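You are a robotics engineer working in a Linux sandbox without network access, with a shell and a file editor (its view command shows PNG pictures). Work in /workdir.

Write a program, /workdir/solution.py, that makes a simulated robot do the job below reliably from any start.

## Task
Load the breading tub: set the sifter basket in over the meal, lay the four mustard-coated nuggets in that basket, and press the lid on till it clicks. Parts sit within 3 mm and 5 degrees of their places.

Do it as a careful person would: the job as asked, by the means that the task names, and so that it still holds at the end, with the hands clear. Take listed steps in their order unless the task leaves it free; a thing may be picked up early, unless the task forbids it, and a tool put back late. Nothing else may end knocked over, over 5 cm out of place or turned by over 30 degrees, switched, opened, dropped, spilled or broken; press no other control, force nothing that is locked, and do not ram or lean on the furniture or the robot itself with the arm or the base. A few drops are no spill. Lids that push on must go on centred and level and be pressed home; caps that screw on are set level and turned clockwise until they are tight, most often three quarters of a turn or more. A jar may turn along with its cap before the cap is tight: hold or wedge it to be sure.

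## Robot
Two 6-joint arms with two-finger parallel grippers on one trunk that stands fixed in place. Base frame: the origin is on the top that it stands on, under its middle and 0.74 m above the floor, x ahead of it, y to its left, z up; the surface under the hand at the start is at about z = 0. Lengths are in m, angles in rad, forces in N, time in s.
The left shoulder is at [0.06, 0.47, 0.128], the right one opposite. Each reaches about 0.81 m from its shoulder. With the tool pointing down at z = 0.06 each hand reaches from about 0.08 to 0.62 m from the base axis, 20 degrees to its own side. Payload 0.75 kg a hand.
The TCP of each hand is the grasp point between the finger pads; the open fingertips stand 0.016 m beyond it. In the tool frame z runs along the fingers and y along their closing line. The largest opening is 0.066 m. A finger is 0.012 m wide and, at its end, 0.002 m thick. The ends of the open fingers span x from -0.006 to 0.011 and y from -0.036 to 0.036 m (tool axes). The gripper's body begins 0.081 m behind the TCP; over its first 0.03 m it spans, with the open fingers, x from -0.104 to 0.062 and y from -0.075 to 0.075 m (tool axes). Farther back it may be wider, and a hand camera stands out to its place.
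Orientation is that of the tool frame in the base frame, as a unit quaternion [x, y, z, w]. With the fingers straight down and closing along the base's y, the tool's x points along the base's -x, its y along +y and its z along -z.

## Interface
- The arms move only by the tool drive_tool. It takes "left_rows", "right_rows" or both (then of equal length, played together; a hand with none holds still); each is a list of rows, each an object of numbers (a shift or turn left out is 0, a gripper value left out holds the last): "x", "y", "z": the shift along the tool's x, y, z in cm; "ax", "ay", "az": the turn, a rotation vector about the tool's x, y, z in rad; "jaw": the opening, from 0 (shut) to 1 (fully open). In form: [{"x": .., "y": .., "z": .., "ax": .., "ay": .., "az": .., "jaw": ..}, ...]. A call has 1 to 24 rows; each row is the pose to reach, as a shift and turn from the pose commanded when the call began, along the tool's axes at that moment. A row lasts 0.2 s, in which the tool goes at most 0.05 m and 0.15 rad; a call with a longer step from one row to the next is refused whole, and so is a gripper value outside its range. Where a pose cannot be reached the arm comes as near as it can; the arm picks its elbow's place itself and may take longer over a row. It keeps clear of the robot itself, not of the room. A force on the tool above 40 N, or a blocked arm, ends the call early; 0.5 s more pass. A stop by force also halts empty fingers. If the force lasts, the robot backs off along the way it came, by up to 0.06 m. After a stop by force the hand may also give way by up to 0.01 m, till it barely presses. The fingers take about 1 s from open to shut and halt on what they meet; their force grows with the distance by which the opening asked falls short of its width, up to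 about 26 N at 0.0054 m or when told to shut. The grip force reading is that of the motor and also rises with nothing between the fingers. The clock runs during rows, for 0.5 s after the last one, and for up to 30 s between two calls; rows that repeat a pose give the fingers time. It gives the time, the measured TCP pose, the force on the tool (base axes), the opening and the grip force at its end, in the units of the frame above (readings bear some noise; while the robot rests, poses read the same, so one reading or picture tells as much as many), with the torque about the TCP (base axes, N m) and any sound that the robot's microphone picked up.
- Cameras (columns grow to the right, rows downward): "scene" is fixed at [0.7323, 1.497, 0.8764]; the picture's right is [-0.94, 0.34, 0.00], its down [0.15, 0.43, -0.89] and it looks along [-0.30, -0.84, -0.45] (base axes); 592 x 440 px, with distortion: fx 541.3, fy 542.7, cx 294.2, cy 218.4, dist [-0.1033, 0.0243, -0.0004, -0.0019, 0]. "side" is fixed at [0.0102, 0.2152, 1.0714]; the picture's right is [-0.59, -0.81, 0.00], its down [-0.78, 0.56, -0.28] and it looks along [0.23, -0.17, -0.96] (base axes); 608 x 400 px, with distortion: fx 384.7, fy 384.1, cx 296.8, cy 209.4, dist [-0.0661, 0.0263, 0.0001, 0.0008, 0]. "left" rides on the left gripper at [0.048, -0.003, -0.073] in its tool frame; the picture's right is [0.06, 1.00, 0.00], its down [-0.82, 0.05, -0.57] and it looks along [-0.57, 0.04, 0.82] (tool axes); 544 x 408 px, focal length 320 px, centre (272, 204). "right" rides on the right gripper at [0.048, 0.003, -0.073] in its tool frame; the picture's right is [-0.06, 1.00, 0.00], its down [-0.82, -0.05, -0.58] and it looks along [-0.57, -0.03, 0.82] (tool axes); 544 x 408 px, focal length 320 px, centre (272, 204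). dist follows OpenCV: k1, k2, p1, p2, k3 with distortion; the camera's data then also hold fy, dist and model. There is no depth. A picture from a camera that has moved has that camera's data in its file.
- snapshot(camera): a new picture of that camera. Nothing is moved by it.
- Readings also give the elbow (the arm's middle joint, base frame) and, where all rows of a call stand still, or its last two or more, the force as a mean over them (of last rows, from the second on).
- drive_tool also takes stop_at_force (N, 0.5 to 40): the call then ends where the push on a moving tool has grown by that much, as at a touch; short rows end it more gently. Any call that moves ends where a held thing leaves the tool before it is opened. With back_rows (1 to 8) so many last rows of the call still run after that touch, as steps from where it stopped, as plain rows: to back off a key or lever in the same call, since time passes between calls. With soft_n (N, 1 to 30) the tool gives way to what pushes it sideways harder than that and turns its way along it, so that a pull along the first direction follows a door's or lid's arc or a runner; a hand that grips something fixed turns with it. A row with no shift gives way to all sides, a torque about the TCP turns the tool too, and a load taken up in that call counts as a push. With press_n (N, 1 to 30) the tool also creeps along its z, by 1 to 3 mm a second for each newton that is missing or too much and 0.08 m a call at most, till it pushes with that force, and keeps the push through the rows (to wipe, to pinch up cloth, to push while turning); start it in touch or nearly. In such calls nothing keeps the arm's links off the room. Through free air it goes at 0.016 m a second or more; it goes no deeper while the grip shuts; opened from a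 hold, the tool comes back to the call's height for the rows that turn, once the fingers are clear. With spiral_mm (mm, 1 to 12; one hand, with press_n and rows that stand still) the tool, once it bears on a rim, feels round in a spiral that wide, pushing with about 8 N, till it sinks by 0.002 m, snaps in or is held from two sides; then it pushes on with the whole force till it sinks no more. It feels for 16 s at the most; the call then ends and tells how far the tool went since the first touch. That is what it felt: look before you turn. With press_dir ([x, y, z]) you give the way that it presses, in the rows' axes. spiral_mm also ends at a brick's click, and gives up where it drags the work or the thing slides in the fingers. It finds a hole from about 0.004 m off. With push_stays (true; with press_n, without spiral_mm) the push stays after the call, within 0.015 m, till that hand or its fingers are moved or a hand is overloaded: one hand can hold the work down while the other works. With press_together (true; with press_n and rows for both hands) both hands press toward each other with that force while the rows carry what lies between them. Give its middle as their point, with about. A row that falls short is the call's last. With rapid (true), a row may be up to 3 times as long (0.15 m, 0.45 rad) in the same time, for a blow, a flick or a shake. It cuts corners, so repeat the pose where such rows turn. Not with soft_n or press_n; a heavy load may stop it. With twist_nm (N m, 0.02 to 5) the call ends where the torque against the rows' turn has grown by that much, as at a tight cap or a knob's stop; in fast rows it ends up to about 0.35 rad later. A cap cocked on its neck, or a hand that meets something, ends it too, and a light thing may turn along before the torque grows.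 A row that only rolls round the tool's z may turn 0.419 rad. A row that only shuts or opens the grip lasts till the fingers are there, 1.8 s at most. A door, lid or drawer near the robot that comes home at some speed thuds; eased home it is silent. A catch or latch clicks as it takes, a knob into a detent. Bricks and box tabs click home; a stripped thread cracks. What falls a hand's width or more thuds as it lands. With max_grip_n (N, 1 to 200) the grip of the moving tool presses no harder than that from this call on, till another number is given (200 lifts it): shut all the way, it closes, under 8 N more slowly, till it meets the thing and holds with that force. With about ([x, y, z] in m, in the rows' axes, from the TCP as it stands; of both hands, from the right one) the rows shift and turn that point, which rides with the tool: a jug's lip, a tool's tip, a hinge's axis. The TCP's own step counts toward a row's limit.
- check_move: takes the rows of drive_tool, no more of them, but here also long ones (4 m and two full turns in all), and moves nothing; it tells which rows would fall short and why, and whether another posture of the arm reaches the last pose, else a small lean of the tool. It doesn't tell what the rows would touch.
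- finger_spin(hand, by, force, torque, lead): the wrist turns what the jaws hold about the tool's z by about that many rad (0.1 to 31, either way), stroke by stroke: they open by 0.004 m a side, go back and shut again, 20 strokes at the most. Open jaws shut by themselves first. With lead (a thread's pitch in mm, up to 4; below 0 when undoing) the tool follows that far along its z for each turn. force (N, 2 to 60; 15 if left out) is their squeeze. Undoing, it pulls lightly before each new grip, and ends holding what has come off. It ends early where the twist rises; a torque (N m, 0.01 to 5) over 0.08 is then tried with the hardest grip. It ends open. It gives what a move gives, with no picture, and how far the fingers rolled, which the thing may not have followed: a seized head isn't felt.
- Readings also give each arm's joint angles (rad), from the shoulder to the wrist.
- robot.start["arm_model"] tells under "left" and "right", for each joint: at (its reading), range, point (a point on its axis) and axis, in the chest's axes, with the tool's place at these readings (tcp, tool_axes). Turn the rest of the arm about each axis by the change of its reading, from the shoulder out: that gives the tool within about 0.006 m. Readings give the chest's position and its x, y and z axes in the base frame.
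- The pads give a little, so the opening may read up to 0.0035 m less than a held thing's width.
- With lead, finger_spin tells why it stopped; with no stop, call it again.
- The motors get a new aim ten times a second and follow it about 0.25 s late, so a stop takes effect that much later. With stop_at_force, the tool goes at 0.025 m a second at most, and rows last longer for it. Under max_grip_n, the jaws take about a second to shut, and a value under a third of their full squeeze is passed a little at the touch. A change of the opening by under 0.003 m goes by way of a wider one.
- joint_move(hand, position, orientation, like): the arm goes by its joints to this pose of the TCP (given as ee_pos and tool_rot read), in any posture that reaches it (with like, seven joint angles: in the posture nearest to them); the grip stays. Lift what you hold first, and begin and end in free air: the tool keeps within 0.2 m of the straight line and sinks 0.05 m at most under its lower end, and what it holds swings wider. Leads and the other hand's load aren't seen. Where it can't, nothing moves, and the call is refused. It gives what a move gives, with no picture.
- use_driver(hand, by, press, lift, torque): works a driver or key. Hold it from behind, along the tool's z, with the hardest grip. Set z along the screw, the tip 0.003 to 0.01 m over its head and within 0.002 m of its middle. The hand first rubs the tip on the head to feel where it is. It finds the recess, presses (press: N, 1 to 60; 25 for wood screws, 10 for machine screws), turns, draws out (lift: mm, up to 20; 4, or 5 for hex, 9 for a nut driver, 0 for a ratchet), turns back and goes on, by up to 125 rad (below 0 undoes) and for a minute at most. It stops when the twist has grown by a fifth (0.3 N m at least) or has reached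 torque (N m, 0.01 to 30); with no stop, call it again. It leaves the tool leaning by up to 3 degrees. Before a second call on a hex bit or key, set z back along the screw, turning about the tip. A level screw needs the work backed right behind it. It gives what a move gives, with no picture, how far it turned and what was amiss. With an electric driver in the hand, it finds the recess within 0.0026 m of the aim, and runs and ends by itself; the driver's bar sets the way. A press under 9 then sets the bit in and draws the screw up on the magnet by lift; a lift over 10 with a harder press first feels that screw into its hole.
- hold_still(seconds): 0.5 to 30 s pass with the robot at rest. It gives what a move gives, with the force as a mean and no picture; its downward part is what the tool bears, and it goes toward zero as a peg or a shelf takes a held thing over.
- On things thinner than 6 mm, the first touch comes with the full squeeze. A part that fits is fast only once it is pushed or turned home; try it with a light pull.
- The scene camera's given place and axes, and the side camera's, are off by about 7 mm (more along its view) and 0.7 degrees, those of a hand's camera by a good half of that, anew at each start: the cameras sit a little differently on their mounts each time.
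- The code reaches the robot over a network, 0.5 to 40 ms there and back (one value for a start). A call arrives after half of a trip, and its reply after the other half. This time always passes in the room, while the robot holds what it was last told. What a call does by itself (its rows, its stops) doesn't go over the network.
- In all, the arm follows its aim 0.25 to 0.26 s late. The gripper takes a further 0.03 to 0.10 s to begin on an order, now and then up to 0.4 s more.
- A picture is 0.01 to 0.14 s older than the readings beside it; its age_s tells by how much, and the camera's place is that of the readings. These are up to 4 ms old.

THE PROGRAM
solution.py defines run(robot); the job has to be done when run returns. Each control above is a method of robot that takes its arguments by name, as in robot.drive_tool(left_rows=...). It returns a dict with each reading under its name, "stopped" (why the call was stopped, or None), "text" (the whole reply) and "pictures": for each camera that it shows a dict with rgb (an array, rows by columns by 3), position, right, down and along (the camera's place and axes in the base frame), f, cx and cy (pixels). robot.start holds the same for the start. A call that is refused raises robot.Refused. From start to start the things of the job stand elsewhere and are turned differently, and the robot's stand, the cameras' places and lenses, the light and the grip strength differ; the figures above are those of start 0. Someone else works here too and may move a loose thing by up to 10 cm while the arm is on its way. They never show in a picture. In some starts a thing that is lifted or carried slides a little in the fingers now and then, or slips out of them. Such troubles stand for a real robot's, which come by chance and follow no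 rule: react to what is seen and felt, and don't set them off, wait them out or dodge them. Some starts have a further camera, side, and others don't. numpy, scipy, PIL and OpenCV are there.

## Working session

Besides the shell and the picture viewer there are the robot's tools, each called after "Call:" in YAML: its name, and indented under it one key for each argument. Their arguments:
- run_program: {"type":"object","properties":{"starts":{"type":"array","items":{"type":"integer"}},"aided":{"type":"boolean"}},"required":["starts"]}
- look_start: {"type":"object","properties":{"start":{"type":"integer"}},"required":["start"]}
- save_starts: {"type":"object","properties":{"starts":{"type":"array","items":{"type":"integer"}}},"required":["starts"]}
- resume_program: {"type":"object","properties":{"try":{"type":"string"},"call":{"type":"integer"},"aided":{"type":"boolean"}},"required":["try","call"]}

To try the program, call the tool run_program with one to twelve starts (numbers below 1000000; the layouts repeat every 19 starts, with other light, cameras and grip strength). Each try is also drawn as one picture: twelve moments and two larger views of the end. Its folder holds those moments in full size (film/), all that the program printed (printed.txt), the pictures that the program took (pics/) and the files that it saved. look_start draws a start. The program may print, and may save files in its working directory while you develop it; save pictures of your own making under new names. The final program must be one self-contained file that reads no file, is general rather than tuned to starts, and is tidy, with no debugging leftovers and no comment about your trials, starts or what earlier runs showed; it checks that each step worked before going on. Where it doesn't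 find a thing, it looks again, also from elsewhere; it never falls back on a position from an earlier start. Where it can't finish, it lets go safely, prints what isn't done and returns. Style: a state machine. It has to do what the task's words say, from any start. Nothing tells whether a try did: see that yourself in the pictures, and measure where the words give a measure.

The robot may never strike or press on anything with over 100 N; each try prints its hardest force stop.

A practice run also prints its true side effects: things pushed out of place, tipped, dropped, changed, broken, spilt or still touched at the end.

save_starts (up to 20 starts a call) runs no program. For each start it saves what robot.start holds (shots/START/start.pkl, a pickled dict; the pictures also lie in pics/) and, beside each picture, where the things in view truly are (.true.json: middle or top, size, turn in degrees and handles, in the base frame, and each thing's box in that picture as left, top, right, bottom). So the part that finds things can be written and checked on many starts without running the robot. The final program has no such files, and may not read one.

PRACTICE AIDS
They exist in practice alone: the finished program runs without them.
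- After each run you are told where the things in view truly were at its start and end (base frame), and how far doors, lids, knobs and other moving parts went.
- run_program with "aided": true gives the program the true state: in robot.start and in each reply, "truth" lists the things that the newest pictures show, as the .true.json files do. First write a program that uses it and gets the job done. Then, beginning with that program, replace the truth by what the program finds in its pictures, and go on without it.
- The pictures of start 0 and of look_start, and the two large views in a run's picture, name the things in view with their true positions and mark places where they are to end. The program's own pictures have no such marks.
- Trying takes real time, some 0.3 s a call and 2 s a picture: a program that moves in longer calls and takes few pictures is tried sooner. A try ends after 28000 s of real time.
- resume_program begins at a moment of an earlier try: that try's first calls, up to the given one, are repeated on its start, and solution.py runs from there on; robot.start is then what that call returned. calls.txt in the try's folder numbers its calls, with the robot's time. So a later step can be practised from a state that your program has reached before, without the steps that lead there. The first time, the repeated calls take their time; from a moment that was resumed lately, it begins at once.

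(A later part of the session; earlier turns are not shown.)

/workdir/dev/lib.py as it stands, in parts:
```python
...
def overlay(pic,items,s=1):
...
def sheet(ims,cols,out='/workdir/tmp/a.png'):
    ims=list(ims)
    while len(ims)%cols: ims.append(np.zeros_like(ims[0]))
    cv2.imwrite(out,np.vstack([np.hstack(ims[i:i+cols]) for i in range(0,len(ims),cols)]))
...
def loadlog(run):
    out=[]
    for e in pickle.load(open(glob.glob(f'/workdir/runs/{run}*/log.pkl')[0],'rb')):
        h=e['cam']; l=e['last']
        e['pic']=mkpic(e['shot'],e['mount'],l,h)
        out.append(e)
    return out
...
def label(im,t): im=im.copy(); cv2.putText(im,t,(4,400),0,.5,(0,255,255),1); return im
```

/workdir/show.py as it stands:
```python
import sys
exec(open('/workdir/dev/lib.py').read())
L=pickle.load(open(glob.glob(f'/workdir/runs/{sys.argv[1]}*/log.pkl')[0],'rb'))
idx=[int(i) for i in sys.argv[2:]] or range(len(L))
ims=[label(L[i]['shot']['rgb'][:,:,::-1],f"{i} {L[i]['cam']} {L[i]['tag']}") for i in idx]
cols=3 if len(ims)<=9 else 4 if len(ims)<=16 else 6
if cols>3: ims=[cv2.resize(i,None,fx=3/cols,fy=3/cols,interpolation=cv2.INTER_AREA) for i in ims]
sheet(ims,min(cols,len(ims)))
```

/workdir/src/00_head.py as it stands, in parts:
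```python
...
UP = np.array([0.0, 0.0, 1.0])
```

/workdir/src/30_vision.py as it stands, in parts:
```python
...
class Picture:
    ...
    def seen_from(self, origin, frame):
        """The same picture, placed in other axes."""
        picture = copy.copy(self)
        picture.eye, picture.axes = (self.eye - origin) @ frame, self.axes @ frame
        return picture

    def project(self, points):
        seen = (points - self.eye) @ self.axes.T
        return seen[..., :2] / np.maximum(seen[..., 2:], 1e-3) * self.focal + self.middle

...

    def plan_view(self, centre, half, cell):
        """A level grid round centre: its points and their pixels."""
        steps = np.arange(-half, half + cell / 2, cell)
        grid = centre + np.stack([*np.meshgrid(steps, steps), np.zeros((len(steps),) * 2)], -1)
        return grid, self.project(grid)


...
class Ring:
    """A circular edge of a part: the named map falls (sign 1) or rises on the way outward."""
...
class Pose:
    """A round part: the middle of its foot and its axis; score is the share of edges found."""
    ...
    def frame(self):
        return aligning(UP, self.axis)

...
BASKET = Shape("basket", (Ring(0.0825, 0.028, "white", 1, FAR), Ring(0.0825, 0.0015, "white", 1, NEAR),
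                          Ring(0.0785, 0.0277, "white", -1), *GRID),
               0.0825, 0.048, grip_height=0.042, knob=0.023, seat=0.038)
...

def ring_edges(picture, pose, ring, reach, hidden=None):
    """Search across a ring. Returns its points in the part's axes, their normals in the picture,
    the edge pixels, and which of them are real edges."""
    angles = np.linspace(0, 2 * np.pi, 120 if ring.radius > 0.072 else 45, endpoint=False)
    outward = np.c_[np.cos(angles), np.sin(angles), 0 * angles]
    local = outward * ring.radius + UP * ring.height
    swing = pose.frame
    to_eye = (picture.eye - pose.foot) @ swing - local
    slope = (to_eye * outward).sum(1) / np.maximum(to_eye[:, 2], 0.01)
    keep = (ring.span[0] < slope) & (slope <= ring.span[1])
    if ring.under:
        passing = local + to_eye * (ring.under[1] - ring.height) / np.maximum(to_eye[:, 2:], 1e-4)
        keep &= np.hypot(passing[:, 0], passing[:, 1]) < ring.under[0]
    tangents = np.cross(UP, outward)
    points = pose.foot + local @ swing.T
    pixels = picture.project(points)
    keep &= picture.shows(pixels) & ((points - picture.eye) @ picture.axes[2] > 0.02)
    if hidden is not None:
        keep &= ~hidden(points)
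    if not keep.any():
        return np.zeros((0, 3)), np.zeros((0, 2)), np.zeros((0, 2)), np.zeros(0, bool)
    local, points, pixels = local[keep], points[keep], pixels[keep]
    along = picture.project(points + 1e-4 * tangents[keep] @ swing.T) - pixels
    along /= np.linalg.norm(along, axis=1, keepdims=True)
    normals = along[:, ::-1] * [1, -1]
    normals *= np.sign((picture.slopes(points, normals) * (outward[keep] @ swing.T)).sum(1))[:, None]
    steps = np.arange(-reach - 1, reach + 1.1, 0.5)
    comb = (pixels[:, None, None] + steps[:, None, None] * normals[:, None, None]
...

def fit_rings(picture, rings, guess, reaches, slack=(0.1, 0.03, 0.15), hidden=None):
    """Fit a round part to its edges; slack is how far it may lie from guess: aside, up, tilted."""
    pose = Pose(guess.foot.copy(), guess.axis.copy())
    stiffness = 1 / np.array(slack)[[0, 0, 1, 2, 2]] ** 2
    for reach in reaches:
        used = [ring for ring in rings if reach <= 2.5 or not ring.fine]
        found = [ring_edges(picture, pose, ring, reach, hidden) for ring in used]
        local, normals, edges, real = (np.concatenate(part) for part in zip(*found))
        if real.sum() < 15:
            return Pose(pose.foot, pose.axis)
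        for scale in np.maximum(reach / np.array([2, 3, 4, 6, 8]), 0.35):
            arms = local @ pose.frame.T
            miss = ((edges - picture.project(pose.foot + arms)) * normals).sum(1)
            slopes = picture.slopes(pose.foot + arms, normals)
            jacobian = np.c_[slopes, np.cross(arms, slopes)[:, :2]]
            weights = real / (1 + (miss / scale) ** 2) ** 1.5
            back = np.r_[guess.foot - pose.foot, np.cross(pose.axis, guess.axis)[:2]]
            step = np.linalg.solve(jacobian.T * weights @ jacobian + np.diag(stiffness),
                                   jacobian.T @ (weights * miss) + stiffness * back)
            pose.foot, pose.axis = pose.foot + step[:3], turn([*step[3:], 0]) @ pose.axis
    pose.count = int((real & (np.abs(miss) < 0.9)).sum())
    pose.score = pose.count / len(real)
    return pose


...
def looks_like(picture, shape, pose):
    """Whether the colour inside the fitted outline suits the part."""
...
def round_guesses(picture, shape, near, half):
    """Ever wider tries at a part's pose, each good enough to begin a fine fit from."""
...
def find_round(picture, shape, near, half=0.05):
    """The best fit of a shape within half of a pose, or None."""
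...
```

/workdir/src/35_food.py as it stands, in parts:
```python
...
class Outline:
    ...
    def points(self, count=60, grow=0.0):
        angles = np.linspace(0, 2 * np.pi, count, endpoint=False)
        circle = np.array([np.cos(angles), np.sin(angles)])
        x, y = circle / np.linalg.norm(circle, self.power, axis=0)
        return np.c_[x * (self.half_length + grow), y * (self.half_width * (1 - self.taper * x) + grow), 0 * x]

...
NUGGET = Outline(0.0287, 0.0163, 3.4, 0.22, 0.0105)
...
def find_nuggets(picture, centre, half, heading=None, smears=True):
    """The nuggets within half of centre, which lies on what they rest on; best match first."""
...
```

```bash
cd /workdir; sed -n 330,800p src/50_job.py
```

```text
        if self.bring_to_tub(steps) is None:
            return State.HAND_OVER
        self.settings += 1
        self.inside.add(BASKET)
        self.let_go(BASKET.knob + 0.016)
        return State.ASSESS

    def set_lid(self):
        if self.bring_to_tub([(0.108, 0.002), (0.101, 0.0012), (0.096, 0.0011), (0.084, 0.0025)]) is None:
            return State.HAND_OVER
        self.inside.add(LID)
        self.parts[LID] = Pose(self.tub.up(LID.seat), self.tub.axis)
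        return State.PRESS_LID

    def press_lid(self):
        """Push straight down, a little harder each time, till the lid clicks."""
        arm = self.load.arm
        resting, newton, idle = arm.aim, arm.pushing_down(), arm.reading("wrist_force")[2]
        for push in np.arange(3, 46, 3):
            stopped = arm.drive([arm.aim + newton * 1.5, resting + newton * push, resting + newton * push])
            self.clicked = bool(re.search("snap|click", str(self.rig.reply.get("heard"))))
            if self.clicked or stopped or abs(arm.reading("wrist_force")[2] - idle) > 33:
                break
        if not stopped:
            arm.drive(list(np.linspace(arm.aim, resting, 7)[1:]))
        if not self.clicked:
            raise Setback("the lid didn't click")
        self.let_go(OPENING)
        return State.ASSESS

    # ------------------------------------------------------------ states: nuggets

    def next_nugget(self):
        """Look at a loose nugget from close above; returns it with its neighbours and the dish."""
        pictures = self.search(None, 0.37)
        while True:
            while not self.loose:
                picture, near, half = next(pictures, (None, None, None))
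                if picture is None:
                    raise Setback("no loose nugget is to be seen")
                self.loose = self.nuggets_outside(picture, near, half)
                self.dish = find_dish(picture, near, half - 0.1, np.ones(3)) or self.dish
            last = self.loose.pop(0).foot
            picture = self.view(self.free_arms(last), at_height(last, 0.0), 0.26, 0.5 * (len(self.missed) % 3 - 1) * bool(self.missed))
            nuggets = self.nuggets_outside(picture, last, 0.13) if picture else []
            if nuggets:
                nugget, *others = sorted(nuggets, key=lambda other: apart(other.foot, last))
                dish = find_dish(picture, nugget.foot, 0.16, nugget.foot)
                for spot in nuggets:
                    spot.foot[2] = DISH_FLOOR if dish and beyond_rim(spot.foot, dish) < 0 else 0.0
                self.loose = [other for other in self.loose if apart(other.foot, nugget.foot) > 0.04]
                return nugget, others, dish

    def choose_grasp(self, nugget, others, dish):
        """The cheapest grasp that an arm can make, by preference an arm that also reaches the tub."""
        choices = []
        for arm in self.rig.arms:
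            if apart(arm.shoulder, nugget.foot) > 0.7:
                continue
            extra = max(apart(arm.shoulder, self.tub.foot) - 0.57, 0) * 400
            ways = nugget_grasps(arm, nugget, self.room(arm, nugget.foot, others, dish))
            for way in ways:
                way.cost += extra + sum(6 for failed in self.missed if apart(failed.position, way.position) < 0.03
                                        and norm(turn_vector(failed.frame.T @ way.frame)) < 0.5)
            ways = (way for way in sorted(ways, key=lambda way: way.cost) if way.clearance > -0.008
                    and arm.reaches(way.position, way.frame, 0.02) and arm.reaches(way.back(0.12), way.frame, 0.02))
            choices += [(arm, way) for way in itertools.islice(ways, 60)]
        for arm, way in sorted(choices, key=lambda choice: choice[1].cost):
            if apart(arm.shoulder, way.position) > 0.22 or arm.allows([(way.back(0.12), way.frame), (way.back(-0.004), way.frame)]):
                return arm, way
        raise Setback("no hand finds room round a nugget")

    def take_nugget(self):
        nugget, others, dish = self.next_nugget()
        arm, grasp = self.choose_grasp(nugget, others, dish)
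        self.park(self.rig.other(arm))
        self.travel(arm, grasp.back(0.12), grasp.frame)
        seen, sightings = nugget, []
        for distance, opening in ((0.048, None), (0.028, grasp.opening)):
            found = find_nuggets(arm.look(), seen.foot, 0.014 if sightings else 0.03,
                                 seen.heading if sightings else None, smears=nugget.foot[2] > 0)
            turned = wrap(2 * (found[0].heading - nugget.heading)) / 2 if found else np.inf
            if abs(turned) > 0.3:
                self.loose.insert(0, nugget)
                raise Setback("the nugget isn't where it was")
            seen = found[0]
            sightings.append(seen.foot)
            aim = seen.foot + (np.clip(0.65 * (sightings[-1] - sightings[0]), -0.005, 0.005))
            position, frame = aim + turn(UP * turned) @ (grasp.position - nugget.foot), turn(UP * turned) @ grasp.frame
            arm.move(position - distance * frame[:, 2], frame, speed=0.08, jaw=opening, within=0.0012 if opening else None)
        self.missed.append(grasp)
        self.loose.append(nugget)
        if arm.lower(position, frame) > 0.009:
            raise Setback("the fingers met something on their way round the nugget")
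        arm.grip(0, max_grip_n=12)
        if not 0.017 < arm.width < 0.063:
            raise Setback("the fingers missed the nugget")
        self.missed.pop()
        self.loose.pop()
        side_on = heading_and_lean(frame)[0] + np.round(wrap(seen.heading - heading_and_lean(frame)[0]) / (np.pi / 2)) * np.pi / 2
        middle = frame.T @ (aim + NUGGET.height * UP - arm.position) * [1, 0, 1]
        self.load = Load(arm, NUGGET, middle, frame.T @ turn(UP * side_on), arm.width)
        if dish and not nugget.foot[2]:
            under = 0.005 - beyond_rim(nugget.foot + NUGGET.points(20) @ turn(UP * nugget.heading).T, dish).min()
            away = [beyond_rim(nugget.foot + step, dish) - beyond_rim(nugget.foot, dish) for step in np.eye(3) * 1e-3]
            if under > 0:
                arm.move(arm.nearest(arm.position + under * unit(away) + 0.002 * UP, frame), frame, speed=0.04)
        self.rise(arm)
        return State.LAY_NUGGET

    def check_held_nugget(self, picture):
        """Note where the nugget lies between the fingers."""
        load, arm = self.load, self.load.arm
        if not load.held:
            raise Setback("the nugget has slipped out")
        own = picture.seen_from(arm.position + arm.frame @ load.middle, arm.frame @ load.axes)
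        found = find_nuggets(own, -NUGGET.height * UP, 0.02, smears=False)
        if found:
            load.middle = load.middle + load.axes @ at_height(found[0].foot, 0.0)
            load.axes = load.axes @ turn(UP * found[0].heading)

    def choose_place(self, quarters, headings):
        arm, basket = self.load.arm, self.parts[BASKET]
        ways = nugget_places((self.load.middle, self.load.axes), min(arm.width + 0.011, OPENING), arm.azimuth(basket.foot),
                             quarters, headings, self.laid, (self.tub.foot - basket.foot) @ basket.frame)
        foot = at_height(basket.foot, BASKET.seat)
        for way in ways:
            if way.cost < 60 and all(arm.reaches(foot + way.position + rise * UP, way.frame, 0.018) for rise in (0, 0.07)):
                return way
        return None

    def lay_nugget(self):
        arm = self.load.arm
        self.check_held_nugget(arm.look())
        quarters = free_quarters(self.laid, arm.azimuth(self.tub.foot) + np.pi / 4)
        place = self.choose_place(quarters, np.arange(24) * np.pi / 12)
        if place is None:
            return State.HAND_OVER
        self.park(self.rig.other(arm))
        above = at_height(self.parts[BASKET].foot, BASKET.seat) + place.position + 0.09 * UP
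        self.travel(arm, arm.nearest(above, place.frame), place.frame)
        for rise in (0.055, 0.05, 0.0):
            picture, last = arm.look(), self.parts[BASKET]
            self.check_held_nugget(picture)
            basket = find_round(picture, BASKET, last, 0.05)
            if basket is None or apart(basket.foot, last.foot) > 0.035:
                self.park(arm)
                self.assess()
                raise Setback("the basket isn't where it was")
            self.parts[BASKET], self.tub = basket, Pose(basket.up(-BASKET.seat), basket.axis)
            middle = place.position + place.frame @ self.load.middle
            heading = bearing(place.frame @ self.load.axes[:, 0])
            place = self.choose_place([quarters[np.abs(wrap(quarters - bearing(middle))).argmin()]], [heading]) or place
            position = arm.position + place.position - (arm.position - basket.foot) @ basket.frame
            frame = basket.frame @ place.frame
            if rise:
                arm.move(arm.nearest(position + rise * UP, frame), frame, speed=0.08)
        if arm.lower(position, frame) > 0.026:
            raise Setback("the nugget met something on its way into the basket")
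        self.let_go(place.opening)
        return State.ASSESS

    # ------------------------------------------------------------ states: when things go otherwise

    def put_down(self):
        """Set the load on a free patch of the table, in reach of both hands if there is one."""
        arm, kind = self.load.arm, self.load.kind
        radius = 0.06 if kind is NUGGET else kind.radius
        room, spots = self.room(arm, np.zeros(3), self.loose, self.dish), []
        for x, y in itertools.product(np.arange(0.12, 0.46, 0.02), np.arange(-0.5, 0.5, 0.02)):
            spot = np.array([x, y, 0.0])
            frame = self.load.level_frame(arm.azimuth(spot))
            position = spot + (NUGGET.height if kind is NUGGET else 0.0) * UP - frame @ self.load.middle
            clear = min(room(spot + 0.005 * UP), beyond_rim(spot, self.dish) if self.dish else 1.0) - radius
            far = max(apart(spot, self.rig.other(arm).shoulder) - 0.5, 0)
            spots.append((far - 8 * min(clear, 0.025), position, frame))
        for _, position, frame in sorted(spots, key=lambda spot: spot[0]):
            if arm.reaches(position, frame, 0.02) and arm.reaches(at_height(position, CARRY_Z), frame):
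                break
        self.park(self.rig.other(arm))
        self.travel(arm, position + 0.035 * UP, frame)
        arm.lower(position, frame)
        foot = at_height(position + frame @ self.load.middle, 0.0)
        if kind is NUGGET:
            self.loose.insert(0, Spot(foot, 0.0, 1.0))
        else:
            self.parts[kind] = Pose(foot)
            self.inside.discard(kind)
        self.let_go(min(arm.width + 0.02, OPENING))

    def hand_over(self):
        self.put_down()
        return State.ASSESS

    def recover(self):
        """Get both hands into free air, then go on with the load if it is still held."""
        if self.load and not self.load.held:
            self.load = None
        for arm in self.rig.arms:
            loaded = self.load and self.load.arm is arm
            if loaded and self.load.kind in self.inside:
                self.let_go(self.load.width + 0.016)
            elif not loaded and arm.width < OPENING - 0.002:
                arm.grip(min(arm.width + 0.012, OPENING))
            self.rise(arm)
            arm.reset_aim()
            if not (self.load and self.load.arm is arm):
                arm.grip(OPENING)
        if self.load is None:
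            return State.ASSESS
        return {NUGGET: State.LAY_NUGGET, BASKET: State.SET_BASKET, LID: State.SET_LID}[self.load.kind]

    def give_up(self):
        undone = [step for step, done in (("set the basket in the tub", BASKET in self.inside),
                                          (f"lay {NUGGETS - len(self.laid)} more nugget(s) in it", len(self.laid) >= NUGGETS),
                                          ("press the lid on", self.clicked)) if not done]
        print("Not done:", "; ".join(undone) or "check the result")
        if self.load and self.load.held:
            self.put_down()
        return State.WITHDRAW

    def withdraw(self):
        for arm in self.rig.arms:
            self.park(arm)
        return State.END


def run(robot):
    job, state, visits = Job(robot), State.GET_READY, Counter()
    while state is not State.END:
        visits[state] += 1
        if visits[state] > (40 if state is State.ASSESS else 14):
            state = State.GIVE_UP
        try:
            state = getattr(job, state.name.lower())()
        except Setback as setback:
            print(f"{state.name}: {setback}")
            state = State.END if state in (State.GIVE_UP, State.WITHDRAW) else State.RECOVER
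```

```bash
cd /workdir; ls runs; sed -n 120,330p runs/012*/printed.txt | cut -c1-200
```

```text
002_start0
003_start0
004_start0
004_start14
004_start6
005_start4
006_start6
007_start6
008_start6
009_start19
009_start21
009_start22
009_start25
009_start29
009_start33
009_start35
009_start36
010_start6
011_start6
012_start25
   [57] dish [ 309.5 -304. ] 4 s0.72
   [58] nuggets_outside ['[313.5 -10.5] 60 s1.03', '[382.5 -57. ] -180 s0.98', '[ 334.5 -105. ] 90 s0.82', '[351.  -40.5] 30 s0.58']
   [58] dish [336.   13.5] 5 s0.32
   [59] nuggets_outside ['[ 327. -102.] -90 s0.87']
   [59] dish None
   [60] nuggets_outside []
   [60] dish None
   [61] nuggets_outside []
   [61] dish [ 298.  -317.5] 4 s0.28
   [62] nuggets_outside ['[292. -15.] -135 s1.07', '[ 316.  -109.5] -105 s0.98', '[352. -57.] -45 s0.79']
   [62] dish [ 316. -309.] 4 s0.31
   [63] nuggets_outside ['[385.  -30.5] 165 s1.21', '[317.5  19. ] 60 s1.16', '[ 191.5 -377. ] 105 s1.05', '[344.5 -72.5] -90 s0.83']
   [63] dish [ 314.5 -288.5] 4 s0.70
   [64] nuggets_outside ['[ 184.5 -388. ] 110 s1.84']
   [64] dish [ 307.5 -295. ] 4 s0.82
   [64] grasp right [ 187.  -387.1   20.5] head 20 lean [-0.  0.] open 66 clear 9.5 cost 4.2
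   [65] take_nugget ['[ 184.5 -390. ] 110 s1.08']
   [66] take_nugget []
TAKE_NUGGET: the nugget isn't where it was
RECOVER t=374 cpu 91
ASSESS t=380 cpu 91
   [67] tub [319.  -74.7  -1.4] 0.96 ['basket'] [ 0.1  0.9 -1.8] tilt 0.1 true [ 0.  1. 38.] 0 laid ['47@7 s1.17', '44@103 s1.08', '44@-76 s0.96']
TAKE_NUGGET t=384 cpu 92
   [68] nuggets_outside ['[ 153.5 -309. ] 120 s1.41']
   [68] dish [ 308.  -295.5] 4 s0.70
   [68] grasp right [ 153.7 -309.3   20.5] head 120 lean [-0.  0.] open 56 clear 8.0 cost 0.4
   [69] take_nugget ['[ 159.5 -302. ] 120 s1.09']
   [70] take_nugget ['[ 156.5 -302. ] 123 s1.04']
   [70] lower right short 0.0 miss [ 0.4  0.9 -0.3] [-1.1  1.8  1.8]
   [70] grip right 33.8 12.8
LAY_NUGGET t=413 cpu 96
   [71] check_held_nugget ['[ 2. -1.] 0 s0.86']
   [71] place [-47.  -10.5  26.6] head 30 lean [3.8 5.8] open 45 clear 4.4 cost 2.7
   [72] check_held_nugget ['[ 0. -1.] -5 s0.75']
   [72] lay_nugget basket [317.2 -72.   37.2] tilt 2.5 s0.59 n221
   [72] place [-47.   -8.8  24.5] head 30 lean [-0.  0.] open 45 clear 4.0 cost 2.8
   [73] check_held_nugget ['[-1.  3.] 5 s0.73']
   [73] lay_nugget basket none
ASSESS t=434 cpu 104
   [74] tub [310.6 -91.8   5.7] 0.66 ['basket'] [ 0.4 -0.3 -1.5] tilt 0.1 true [ 0.  1. 38.] 0 laid ['46@6 s1.10', '45@100 s1.03']
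LAY_NUGGET: the basket isn't where it was
RECOVER t=439 cpu 108
LAY_NUGGET t=445 cpu 108
   [75] check_held_nugget ['[ 0. -2.] -5 s0.79']
   [75] place [  4.4 -46.8  26.6] head 80 lean [3.8 5.7] open 45 clear 4.4 cost 2.7
   [76] check_held_nugget ['[-5.  1.] -170 s0.80']
   [76] lay_nugget basket [314.2 -76.   35.3] tilt 2.7 s0.64 n241
   [76] place [  7.4 -42.9  24.5] head 80 lean [-0.  0.] open 45 clear 4.3 cost 2.5
   [77] check_held_nugget ['[0. 3.] -15 s0.75']
   [77] lay_nugget basket none
ASSESS t=472 cpu 119
   [78] tub [310.3 -91.8   5.7] 0.67 ['basket'] [ 0.4 -0.3 -1.6] tilt 0.2 true [ 0.  1. 38.] 0 laid ['46@6 s1.10', '45@100 s1.02', '44@-77 s0.56']
LAY_NUGGET: the basket isn't where it was
RECOVER t=477 cpu 124
LAY_NUGGET t=484 cpu 124
   [79] check_held_nugget ['[-3. -2.] -175 s0.80']
   [79] place [-44.5  -6.3  24.5] head -10 lean [-0.  0.] open 45 clear 4.9 cost 2.2
   [80] check_held_nugget ['[ 1. -2.] -5 s0.82']
   [80] lay_nugget basket [316.  -71.8  36.6] tilt 2.1 s0.66 n222
   [80] place [-44.9  -4.1  24.5] head -10 lean [-0.  0.] open 45 clear 4.3 cost 2.7
   [81] check_held_nugget ['[ 1. -1.] -5 s0.88']
   [81] lay_nugget basket none
ASSESS t=510 cpu 133
   [82] tub [311.  -92.    5.8] 0.61 ['basket'] [ 0.4 -0.4 -1.4] tilt 0.1 true [ 0.  1. 38.] 0 laid ['46@6 s1.11', '45@100 s1.06', '44@-77 s0.55']
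LAY_NUGGET: the basket isn't where it was
RECOVER t=514 cpu 134
LAY_NUGGET t=518 cpu 135
   [83] check_held_nugget ['[-2.  2.] 10 s0.77']
   [83] place [-44.6  -5.5  24.5] head -10 lean [-0.  0.] open 45 clear 4.7 cost 2.3
   [84] check_held_nugget ['[ 1. -2.] -5 s0.80']
   [84] lay_nugget basket [315.9 -71.6  36.4] tilt 2.1 s0.71 n242
   [84] place [-45.   -3.3  24.5] head -10 lean [-0.  0.] open 45 clear 4.1 cost 3.0
   [85] check_held_nugget ['[1. 0.] -5 s0.86']
   [85] lay_nugget basket none
ASSESS t=545 cpu 145
   [86] tub [310.9 -91.5   5.6] 0.61 ['basket'] [ 0.3 -0.3 -1.4] tilt 0.1 true [ 0.  1. 38.] 0 laid ['46@6 s1.10', '45@100 s1.05']
LAY_NUGGET: the basket isn't where it was
RECOVER t=549 cpu 146
LAY_NUGGET t=553 cpu 146
   [87] check_held_nugget ['[-3.  2.] 10 s0.78']
   [87] place [  4.8 -44.3  24.5] head 80 lean [-0.  0.] open 45 clear 5.0 cost 1.8
   [88] check_held_nugget ['[-1.  2.] -165 s0.77']
   [88] lay_nugget basket [313.7 -75.9  34.8] tilt 2.4 s0.59 n225
   [88] place [  6.7 -46.1  26.6] head 80 lean [3.7 5.8] open 45 clear 4.3 cost 2.8
   [89] check_held_nugget ['[3. 1.] 160 s0.77']
   [89] lay_nugget basket none
ASSESS t=581 cpu 158
   [90] tub [310.5 -91.5   5.4] 0.66 ['basket'] [ 0.4 -0.2 -1.4] tilt 0.2 true [ 0.  1. 38.] 0 laid ['46@6 s1.10', '45@100 s1.04', '44@-78 s0.55']
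LAY_NUGGET: the basket isn't where it was
RECOVER t=586 cpu 162
LAY_NUGGET t=592 cpu 162
   [91] check_held_nugget ['[4. 0.] 5 s0.78']
   [91] place [-44.4  -5.5  24.5] head -10 lean [-0.  0.] open 45 clear 4.6 cost 2.4
   [92] check_held_nugget ['[ 1. -2.] -5 s0.82']
   [92] lay_nugget basket [315.9 -71.6  36.6] tilt 2.1 s0.70 n250
   [92] place [-44.9  -3.3  24.5] head -10 lean [-0.  0.] open 45 clear 4.0 cost 3.1
   [93] check_held_nugget ['[0. 0.] -5 s0.84']
   [93] lay_nugget basket none
ASSESS t=618 cpu 172
   [94] tub [310.6 -91.4   5.5] 0.62 ['basket'] [ 0.4 -0.4 -1.5] tilt 0.1 true [ 0.  1. 38.] 0 laid ['46@6 s1.10', '45@100 s1.04', '44@-77 s0.55']
LAY_NUGGET: the basket isn't where it was
RECOVER t=622 cpu 176
LAY_NUGGET t=629 cpu 176
   [95] check_held_nugget ['[-2.  2.] 10 s0.76']
   [95] place [-43.9  -6.3  24.5] head -10 lean [-0.  0.] open 45 clear 4.6 cost 2.4
   [96] check_held_nugget ['[ 1. -2.] -5 s0.81']
   [96] lay_nugget basket [316.  -71.5  36.5] tilt 2.0 s0.69 n245
   [96] place [-44.3  -4.1  24.5] head -10 lean [-0.  0.] open 45 clear 3.8 cost 3.3
   [97] check_held_nugget ['[ 1. -1.] -5 s0.85']
   [97] lay_nugget basket none
ASSESS t=654 cpu 185
   [98] tub [310.9 -91.1   5.5] 0.63 ['basket'] [ 0.3 -0.4 -1.4] tilt 0.1 true [ 0.  1. 38.] 0 laid ['46@6 s1.11', '45@100 s1.06']
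LAY_NUGGET: the basket isn't where it was
RECOVER t=659 cpu 189
LAY_NUGGET t=665 cpu 189
   [99] check_held_nugget ['[-2.  3.] 10 s0.76']
   [99] place [  5.2 -44.6  24.5] head 80 lean [-0.  0.] open 45 clear 4.6 cost 2.2
   [100] check_held_nugget ['[-1.  1.] -170 s0.72']
   [100] lay_nugget basket none
ASSESS t=684 cpu 195
   [101] tub [309.9 -91.5   4.8] 0.73 ['basket'] [ 0.4  0.  -1.5] tilt 0.1 true [ 0.  1. 38.] 0 laid ['46@6 s1.09', '45@99 s1.04', '44@-78 s0.59']
LAY_NUGGET: the basket isn't where it was
RECOVER t=689 cpu 197
LAY_NUGGET t=692 cpu 197
   [102] check_held_nugget ['[0. 1.] 175 s0.73']
   [102] place [-44.7  -7.1  27. ] head 30 lean [3.8 5.7] open 45 clear 4.9 cost 2.2
   [103] check_held_nugget ['[ 1. -3.] -15 s0.73']
   [103] lay_nugget basket [316.5 -71.8  37.5] tilt 2.4 s0.55 n225
   [103] place [-46.6  -4.2  24.5] head 30 lean [-0.  0.] open 45 clear 3.8 cost 3.1
   [104] check_held_nugget ['[-8.  2.] -160 s0.72']
   [104] lay_nugget basket [315.5 -71.2  37.1] tilt 2.0 s0.58 n216
   [104] place [-39.8  -4.4  24.5] head 30 lean [-0.  0.] open 45 clear 4.6 cost 2.2
   [105] check_held_nugget ['[ 0. -1.] 0 s0.74']
   [105] lay_nugget basket [315.5 -71.8  36.3] tilt 2.0 s0.55 n201
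   [105] place [-39.2  -5.2  24.5] head 30 lean [-0.  0.] open 45 clear 4.6 cost 2.2
   [105] lower right short 7.5 miss [1.8 3.3 7.5] [ 0.   2.7 10.1]
ASSESS t=727 cpu 208
   [106] tub [319.  -75.1  -1.3] 0.94 ['basket'] [ 2.   1.4 -1.9] tilt 0.1 true [ 2.  1. 38.] 0 laid ['47@7 s1.16', '45@102 s1.00', '44@-76 s0.95', '38@-174 s0.93']
TAKE_BASKET t=729 cpu 209
   [107] take_round basket [321.9 -74.8  36.5] tilt 3.1 s0.80 n272
   [108] take_round basket [319.1 -75.1  36. ] tilt 2.7 s0.69 n227
   [108] lower right short 0.0 miss [-1.1  0.7  0.5] [0.4 0.6 3.3]
   [108] grip right 21.2 26.2
SET_BASKET t=746 cpu 213
   [109] bring_to_tub basket [313.8 -91.4  46. ] tilt 2.5 s0.76 n329
   [110] basket seen [ 2.5 -0.5 36.5] tilt 0.3 s0.75 true [ 2.  1. 38.] 0
   [111] basket seen [ 0.1  0.3 55.5] tilt 0.0 s0.77 true [-1.  1. 56.] 0
   [112] basket seen [-1.3  0.1 45. ] tilt 0.1 s0.74 true [-2.  1. 46.] 0
   [113] basket seen [-0.1  0.6 45.4] tilt 0.2 s0.77 true [-1.  2. 46.] 0
   [114] basket seen [ 0.8 -0.4 40.7] tilt 0.2 s0.75 true [ 0.  0. 41.] 0
   [115] basket seen [ 0.3 -0.3 38.3] tilt 0.3 s0.73 true [ 0.  0. 38.] 0
ASSESS t=779 cpu 231
   [116] tub [316.8 -74.9  -2.2] 0.93 ['basket'] [-0.2  0.4 -2. ] tilt 0.1 true [ 0.  0. 38.] 0 laid ['47@7 s1.16', '45@103 s1.03', '45@-77 s0.95', '39@-174 s0.93']
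TAKE_LID t=785 cpu 232
   [117] take_round lid [288.1 452.7   8.6] tilt 2.8 s1.00 n84
   [118] take_round lid [286.5 455.8  12.2] tilt 2.3 s1.00 n74
   [119] take_round lid [285.6 457.9  10.8] tilt 2.2 s1.00 n66
   [119] lower left short 0.0 miss [0.2 0.3 0.5] [0.3 0.8 1.3]
   [119] grip left 31.7 26.2
SET_LID t=804 cpu 233
   [120] tub [319.6 -75.7   5.5] 0.54 ['basket'] [ 0.2  1.5 -1.8] tilt 0.1 true [ 0.  0. 38.] 0 laid ['44@104 s0.96', '44@4 s0.93', '42@-76 s0.88', '37@-177 s0.71']
   [121] lid seen [  9.9  12.2 125.5] tilt 2.2 s0.85 true [ 11.   9. 122.] 3
   [122] lid seen [  2.6   0.  105.5] tilt 0.5 s0.89 true [  2.  -1. 105.] 1
   [123] lid seen [  0.4  -0.1 107.2] tilt 0.1 s0.89 true [  1.  -1. 108.] 0
   [124] lid seen [  0.3   0.  102.6] tilt 0.3 s0.94 true [  0.  -1. 102.] 1
   [125] lid seen [-1.3 -0.7 94.9] tilt 0.1 s0.93 true [-1. -2. 95.] 0
   [126] lid seen [-0.9 -2.2 98.2] tilt 0.3 s0.95 true [-1. -3. 98.] 1
   [127] lid seen [-2.  -1.5 96.4] tilt 0.1 s0.93 true [-2. -3. 97.] 0
   [128] lid seen [-2.  -0.8 96.9] tilt 0.1 s0.94 true [-2. -2. 97.] 0
   [129] lid seen [-2.5  0.4 93.7] tilt 0.3 s0.96 true [-2.  0. 94.] 0
   [130] lid seen [-0.3 -2.5 97.6] tilt 0.3 s0.92 true [ 0. -3. 97.] 1
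   [131] lid seen [ 0.3 -1.1 96.8] tilt 0.2 s0.93 true [ 0. -2. 97.] 0
   [132] lid seen [ 0.1 -0.4 86.4] tilt 1.7 s0.94 true [ 1.  0. 84.] 1
   [133] lid seen [ 0.6 -0.6 84.5] tilt 0.5 s0.92 true [ 1.  0. 85.] 0
PRESS_LID t=839 cpu 240
   [133] press [312.  -85.  121.4] [ 2.9 -8.9  2.5]
   [133] press [312.  -85.  121.3] [ 1.4 -3.4  2.1]
   [133] press [311.8 -84.9 121.2] [ 0.5 -3.   5.9]
   [133] press [311.7 -84.9 121.1] [ 3.1 -9.3 13.4]
   [133] press [311.5 -84.7 121. ] [ 1.1 -2.2 12.3]
   [133] press [311.6 -84.1 120.9] [ 0.3 -2.8 16. ]
   [133] heard snap stopped None
   [133] press [311.4 -84.5 120.4] [ 2.8 -6.  20.7]
   [133] press [311.2 -83.  120.1] [-2.4  3.5 -7.1]
ASSESS t=854 cpu 240
   [134] tub [317.8 -74.7   0. ] 0.00 ['basket', 'lid'] [-0.1  1.2  3.6] tilt 3.5 true [ 0.  0. 38.] 0 laid ['44@104 s0.96', '44@4 s0.93', '42@-76 s0.88', '37@-177 s0.71']
WITHDRAW t=861 cpu 245
```

```bash
cd /workdir; python show.py 012 71 72 73 74 75 76 77 80 81
```

```text
(no output)
```

View /workdir/tmp/a.png

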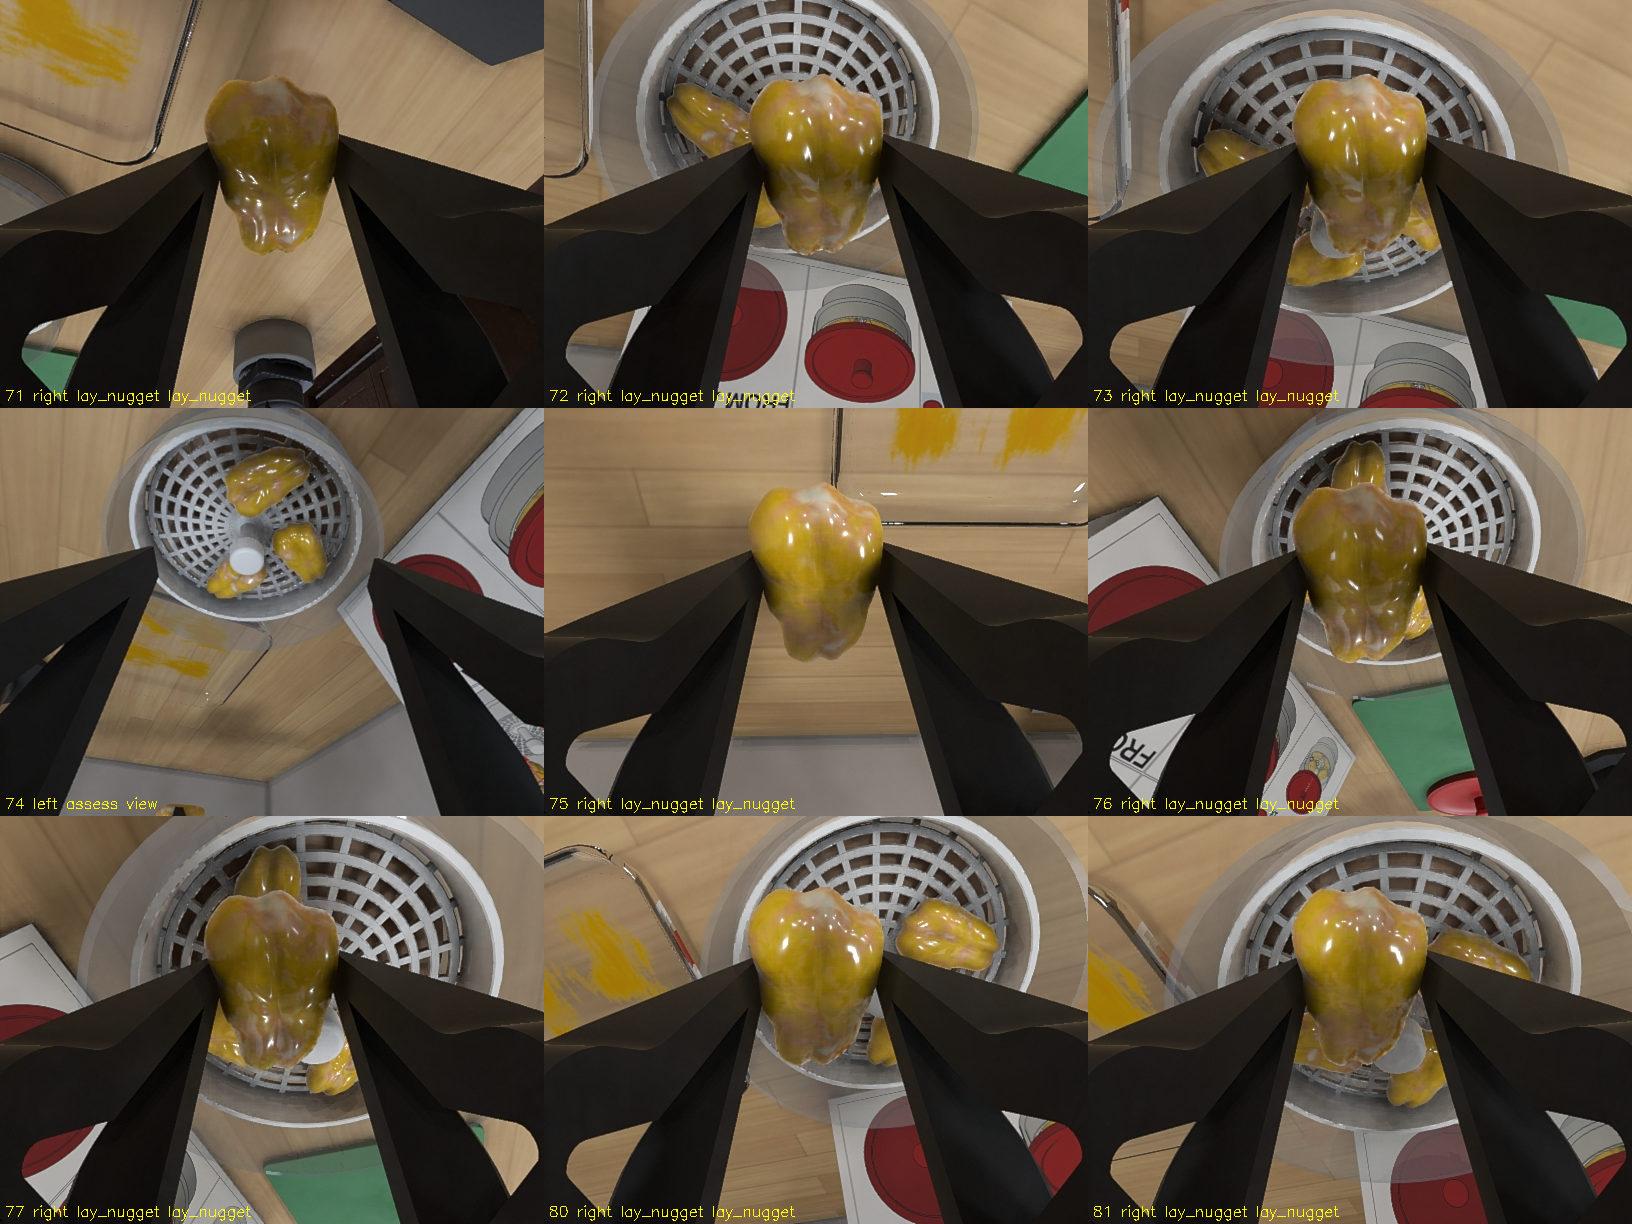

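```bash
cd /workdir; cat > dev/r1.py <<'E'
exec(open('/workdir/dev/lib.py').read())
L=loadlog('012'); ims=[]
for i in [73,77,81,85,100,104]:
    e=L[i]; pic=e['pic']; last=Pose(**e['parts']['basket'])
    best=None
    for k,g in enumerate(round_guesses(pic,BASKET,last,0.05)):
        p=fit_rings(pic,BASKET.rings,g,(5,3.5,2.5,2,1.5))
        if best is None or p.count>best.count: best=p; kk=k
        if k==0: first=p
    print(i,'first',first.foot*1e3,'%.2f'%first.score,'best',kk,best.foot*1e3,'%.2f'%best.score,best.count,np.degrees(best.tilt),looks_like(pic,BASKET,best))
    ims.append(overlay(pic,[([Ring(r.radius,r.height,r.map,r.sign,r.span) for r in BASKET.rings],best)]))
sheet(ims,3)
E
python dev/r1.py
```

```text
73 first [315.3 -71.3  37.1] 0.53 best 0 [315.3 -71.3  37.1] 0.53 186 2.068054601488773 True
77 first [313.2 -75.7  35.3] 0.55 best 0 [313.2 -75.7  35.3] 0.55 204 2.1900405453517116 True
81 first [315.7 -71.4  36.8] 0.54 best 0 [315.7 -71.4  36.8] 0.54 189 1.9665577691278706 True
85 first [315.6 -71.7  36.8] 0.54 best 19 [315.6 -71.7  36.8] 0.54 189 1.9932023289028504 True
100 first [312.  -90.1  41.3] 0.19 best 20 [316.8 -82.1  39. ] 0.35 139 2.3115558312689286 True
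104 first [315.5 -71.2  37.1] 0.58 best 0 [315.5 -71.2  37.1] 0.58 216 1.9674305269862773 True
```

View /workdir/tmp/a.png

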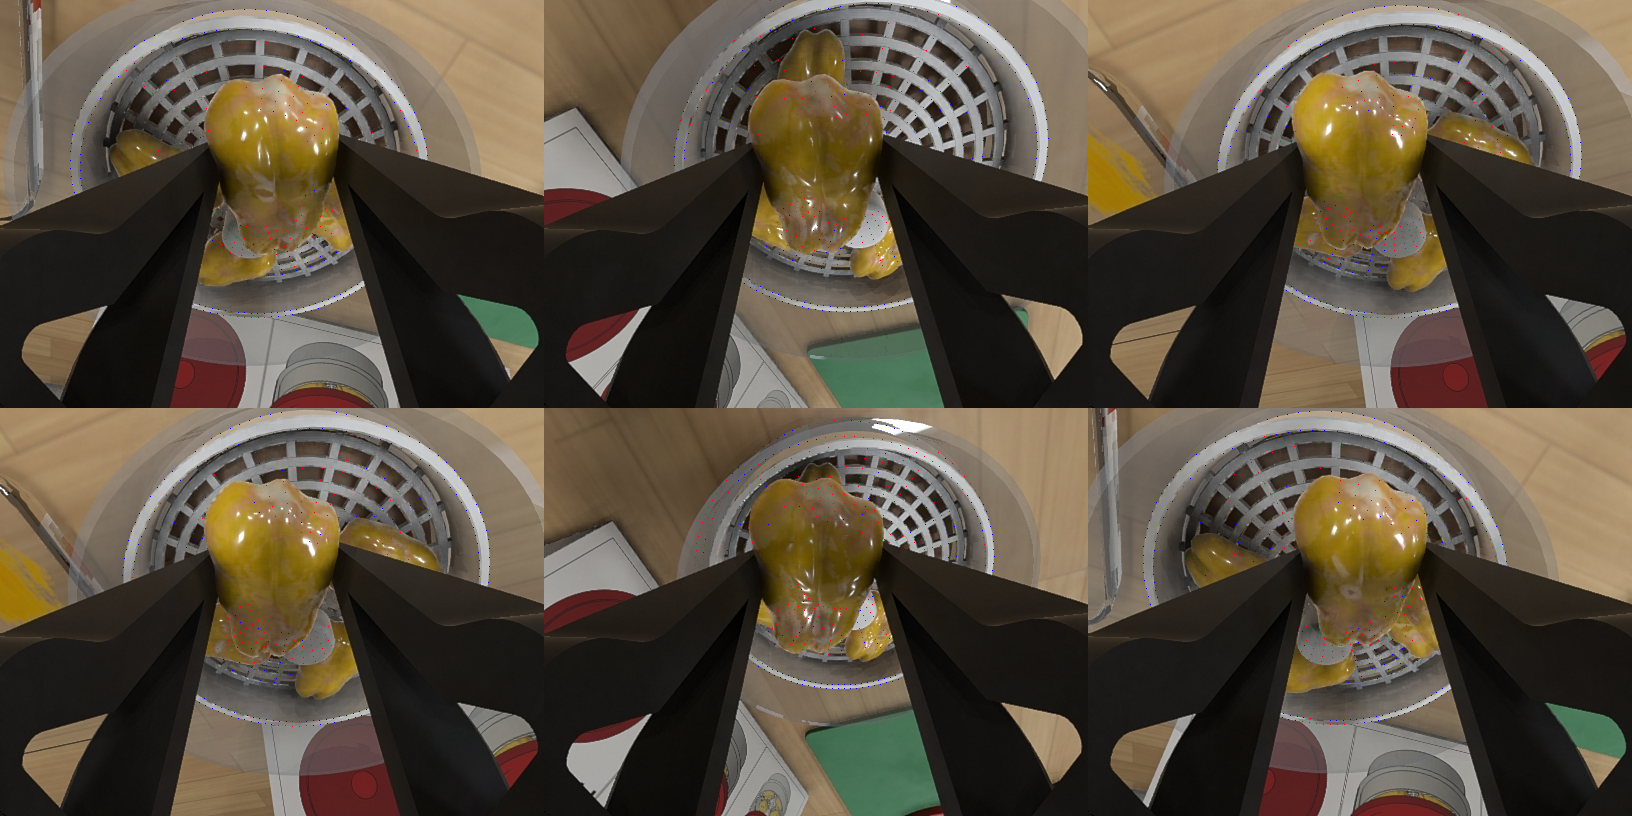

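```bash
cd /workdir; python - <<'E'
import re
def sub(path, old, new, n=1):
    s=open(path).read(); assert s.count(old)>=1, (path, old); open(path,'w').write(s.replace(old,new) if n==0 else s.replace(old,new,n))
V='src/30_vision.py'
sub(V,'def ring_edges(picture, pose, ring, reach, hidden=None):','def ring_edges(picture, pose, ring, reach):')
sub(V,'''    if hidden is not None:
        keep &= ~hidden(points)
''','')
sub(V,'slack=(0.1, 0.03, 0.15), hidden=None):','slack=(0.1, 0.03, 0.15)):')
sub(V,'ring_edges(picture, pose, ring, reach, hidden) for','ring_edges(picture, pose, ring, reach) for')
sub(V,'''    def plan_view(self''','''    def hide(self, points):
        """Leave out of round fits what lies behind the hull of these points."""
        cv2.fillConvexPoly(self.clear, cv2.convexHull(np.int32(self.project(points))), 0)

    def plan_view(self''')
E
cat > dev/r1.py <<'E'
exec(open('/workdir/dev/lib.py').read())
L=loadlog('012'); ims=[]
for i,e in enumerate(L):
    if not e['tag'].startswith('lay_nugget lay'): continue
    pic=e['pic']; last=Pose(**e['parts']['basket']); arm,mid,ax=e['load']
    if i==0 or not L[i-1]['tag'].startswith('lay_nugget lay'):
        if L[i-1]['tag'].startswith('take_n'): mid0,ax0=mid,ax
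        own=pic.seen_from(pic.tcp+pic.frame@mid0,pic.frame@ax0); f=find_nuggets(own,-NUGGET.height*UP,0.02,0.0,smears=False)
        print(i,'first',[(s.foot[:2]*1e3,round(np.degrees(s.heading)),round(s.score,2)) for s in f]); continue
    own=pic.seen_from(pic.tcp+pic.frame@mid0,pic.frame@ax0); f=find_nuggets(own,-NUGGET.height*UP,0.02,0.0,smears=False)
    own.hide(np.r_[NUGGET.points(20,0.004)+0.006*UP,NUGGET.points(20,0.004)-0.004*UP])
    t=time.time(); p=find_round(pic,BASKET,last,0.05)
    print(i,[(s.foot[:2]*1e3,round(np.degrees(s.heading)),round(s.score,2)) for s in f],p and (p.foot*1e3,'%.2f'%p.score,p.count),'%.1fs'%(time.time()-t))
    im=pic.rgb[:,:,::-1].copy(); im[pic.clear==0]//=2
    if i in (73,77,100,28,39,50) or len(ims)<3: ims.append(label(im,str(i)))
sheet(ims[:6],3)
E
python dev/r1.py
```

```text
33 first [(array([-1., -3.]), -7, np.float32(0.72))]
34 [(array([ 0., -3.]), -7, np.float32(0.92))] None 3.2s
35 [(array([ 1., -3.]), -7, np.float32(0.88))] (array([308.9, -77.8,  34.6]), '0.74', 183) 2.8s
36 [(array([ 1., -3.]), -7, np.float32(0.89))] (array([308.8, -77.3,  34.8]), '0.75', 187) 0.1s
41 first [(array([-1.,  0.]), -3, np.float32(0.97))]
42 [(array([-2.,  0.]), -3, np.float32(0.94))] (array([316.2, -75.4,  35.5]), '0.80', 156) 0.3s
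43 [(array([-2.,  0.]), -3, np.float32(0.93))] (array([314.3, -75.5,  35.8]), '0.77', 133) 0.1s
44 [(array([-2.,  0.]), -3, np.float32(0.95))] (array([314.1, -75.5,  35.7]), '0.77', 128) 0.1s
52 first [(array([ 1., -3.]), -7, np.float32(0.97))]
53 [(array([ 0., -3.]), -3, np.float32(0.92))] (array([314.4, -79.8,  33.3]), '0.74', 111) 1.1s
54 [(array([ 1., -1.]), -7, np.float32(0.92))] (array([312.4, -79.6,  33.6]), '0.76', 106) 1.4s
55 [(array([ 0., -1.]), -7, np.float32(0.92))] None 1.3s
71 first [(array([ 2., -1.]), -3, np.float32(0.86))]
72 [(array([ 2., -2.]), -7, np.float32(0.76))] None 2.8s
73 [(array([2., 1.]), 3, np.float32(0.72))] None 3.5s
75 first [(array([ 1., -1.]), -3, np.float32(0.79))]
76 [(array([1., 1.]), 3, np.float32(0.75))] None 3.2s
77 [(array([ 4., -3.]), -7, np.float32(0.73))] None 3.5s
79 first [(array([ 0., -1.]), -3, np.float32(0.79))]
80 [(array([ 0., -3.]), -7, np.float32(0.82))] (array([347.9, -84.5,  57.3]), '0.66', 69) 3.3s
81 [(array([ 2., -4.]), -7, np.float32(0.84))] None 2.8s
83 first [(array([ 0., -1.]), -3, np.float32(0.77))]
84 [(array([ 0., -3.]), -7, np.float32(0.79))] (array([349.2, -94.1,  48.9]), '0.62', 59) 3.1s
85 [(array([ 2., -4.]), -7, np.float32(0.83))] None 3.0s
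87 first [(array([ 0., -2.]), -7, np.float32(0.77))]
88 [(array([-2., -1.]), -7, np.float32(0.69))] None 4.2s
89 [(array([-4., -2.]), -7, np.float32(0.77))] None 3.9s
91 first [(array([ 0., -1.]), -3, np.float32(0.78))]
92 [(array([ 0., -3.]), -7, np.float32(0.8))] (array([341.8, -87.2,  56.4]), '0.63', 66) 3.5s
93 [(array([ 1., -4.]), -7, np.float32(0.8))] None 2.4s
95 first [(array([-1., -1.]), -7, np.float32(0.76))]
96 [(array([ 0., -2.]), -7, np.float32(0.79))] (array([341.7, -87.1,  56.2]), '0.68', 70) 3.5s
97 [(array([ 1., -4.]), -7, np.float32(0.81))] None 2.3s
99 first [(array([ 0., -2.]), -7, np.float32(0.74))]
100 [(array([-3., -3.]), -7, np.float32(0.69))] None 3.8s
102 first [(array([-1., -1.]), -3, np.float32(0.73))]
103 [(array([ 0., -3.]), -7, np.float32(0.7))] None 3.9s
104 [(array([-2.,  0.]), 3, np.float32(0.66))] None 3.5s
105 [(array([-1.,  1.]), 3, np.float32(0.69))] None 3.5s
```

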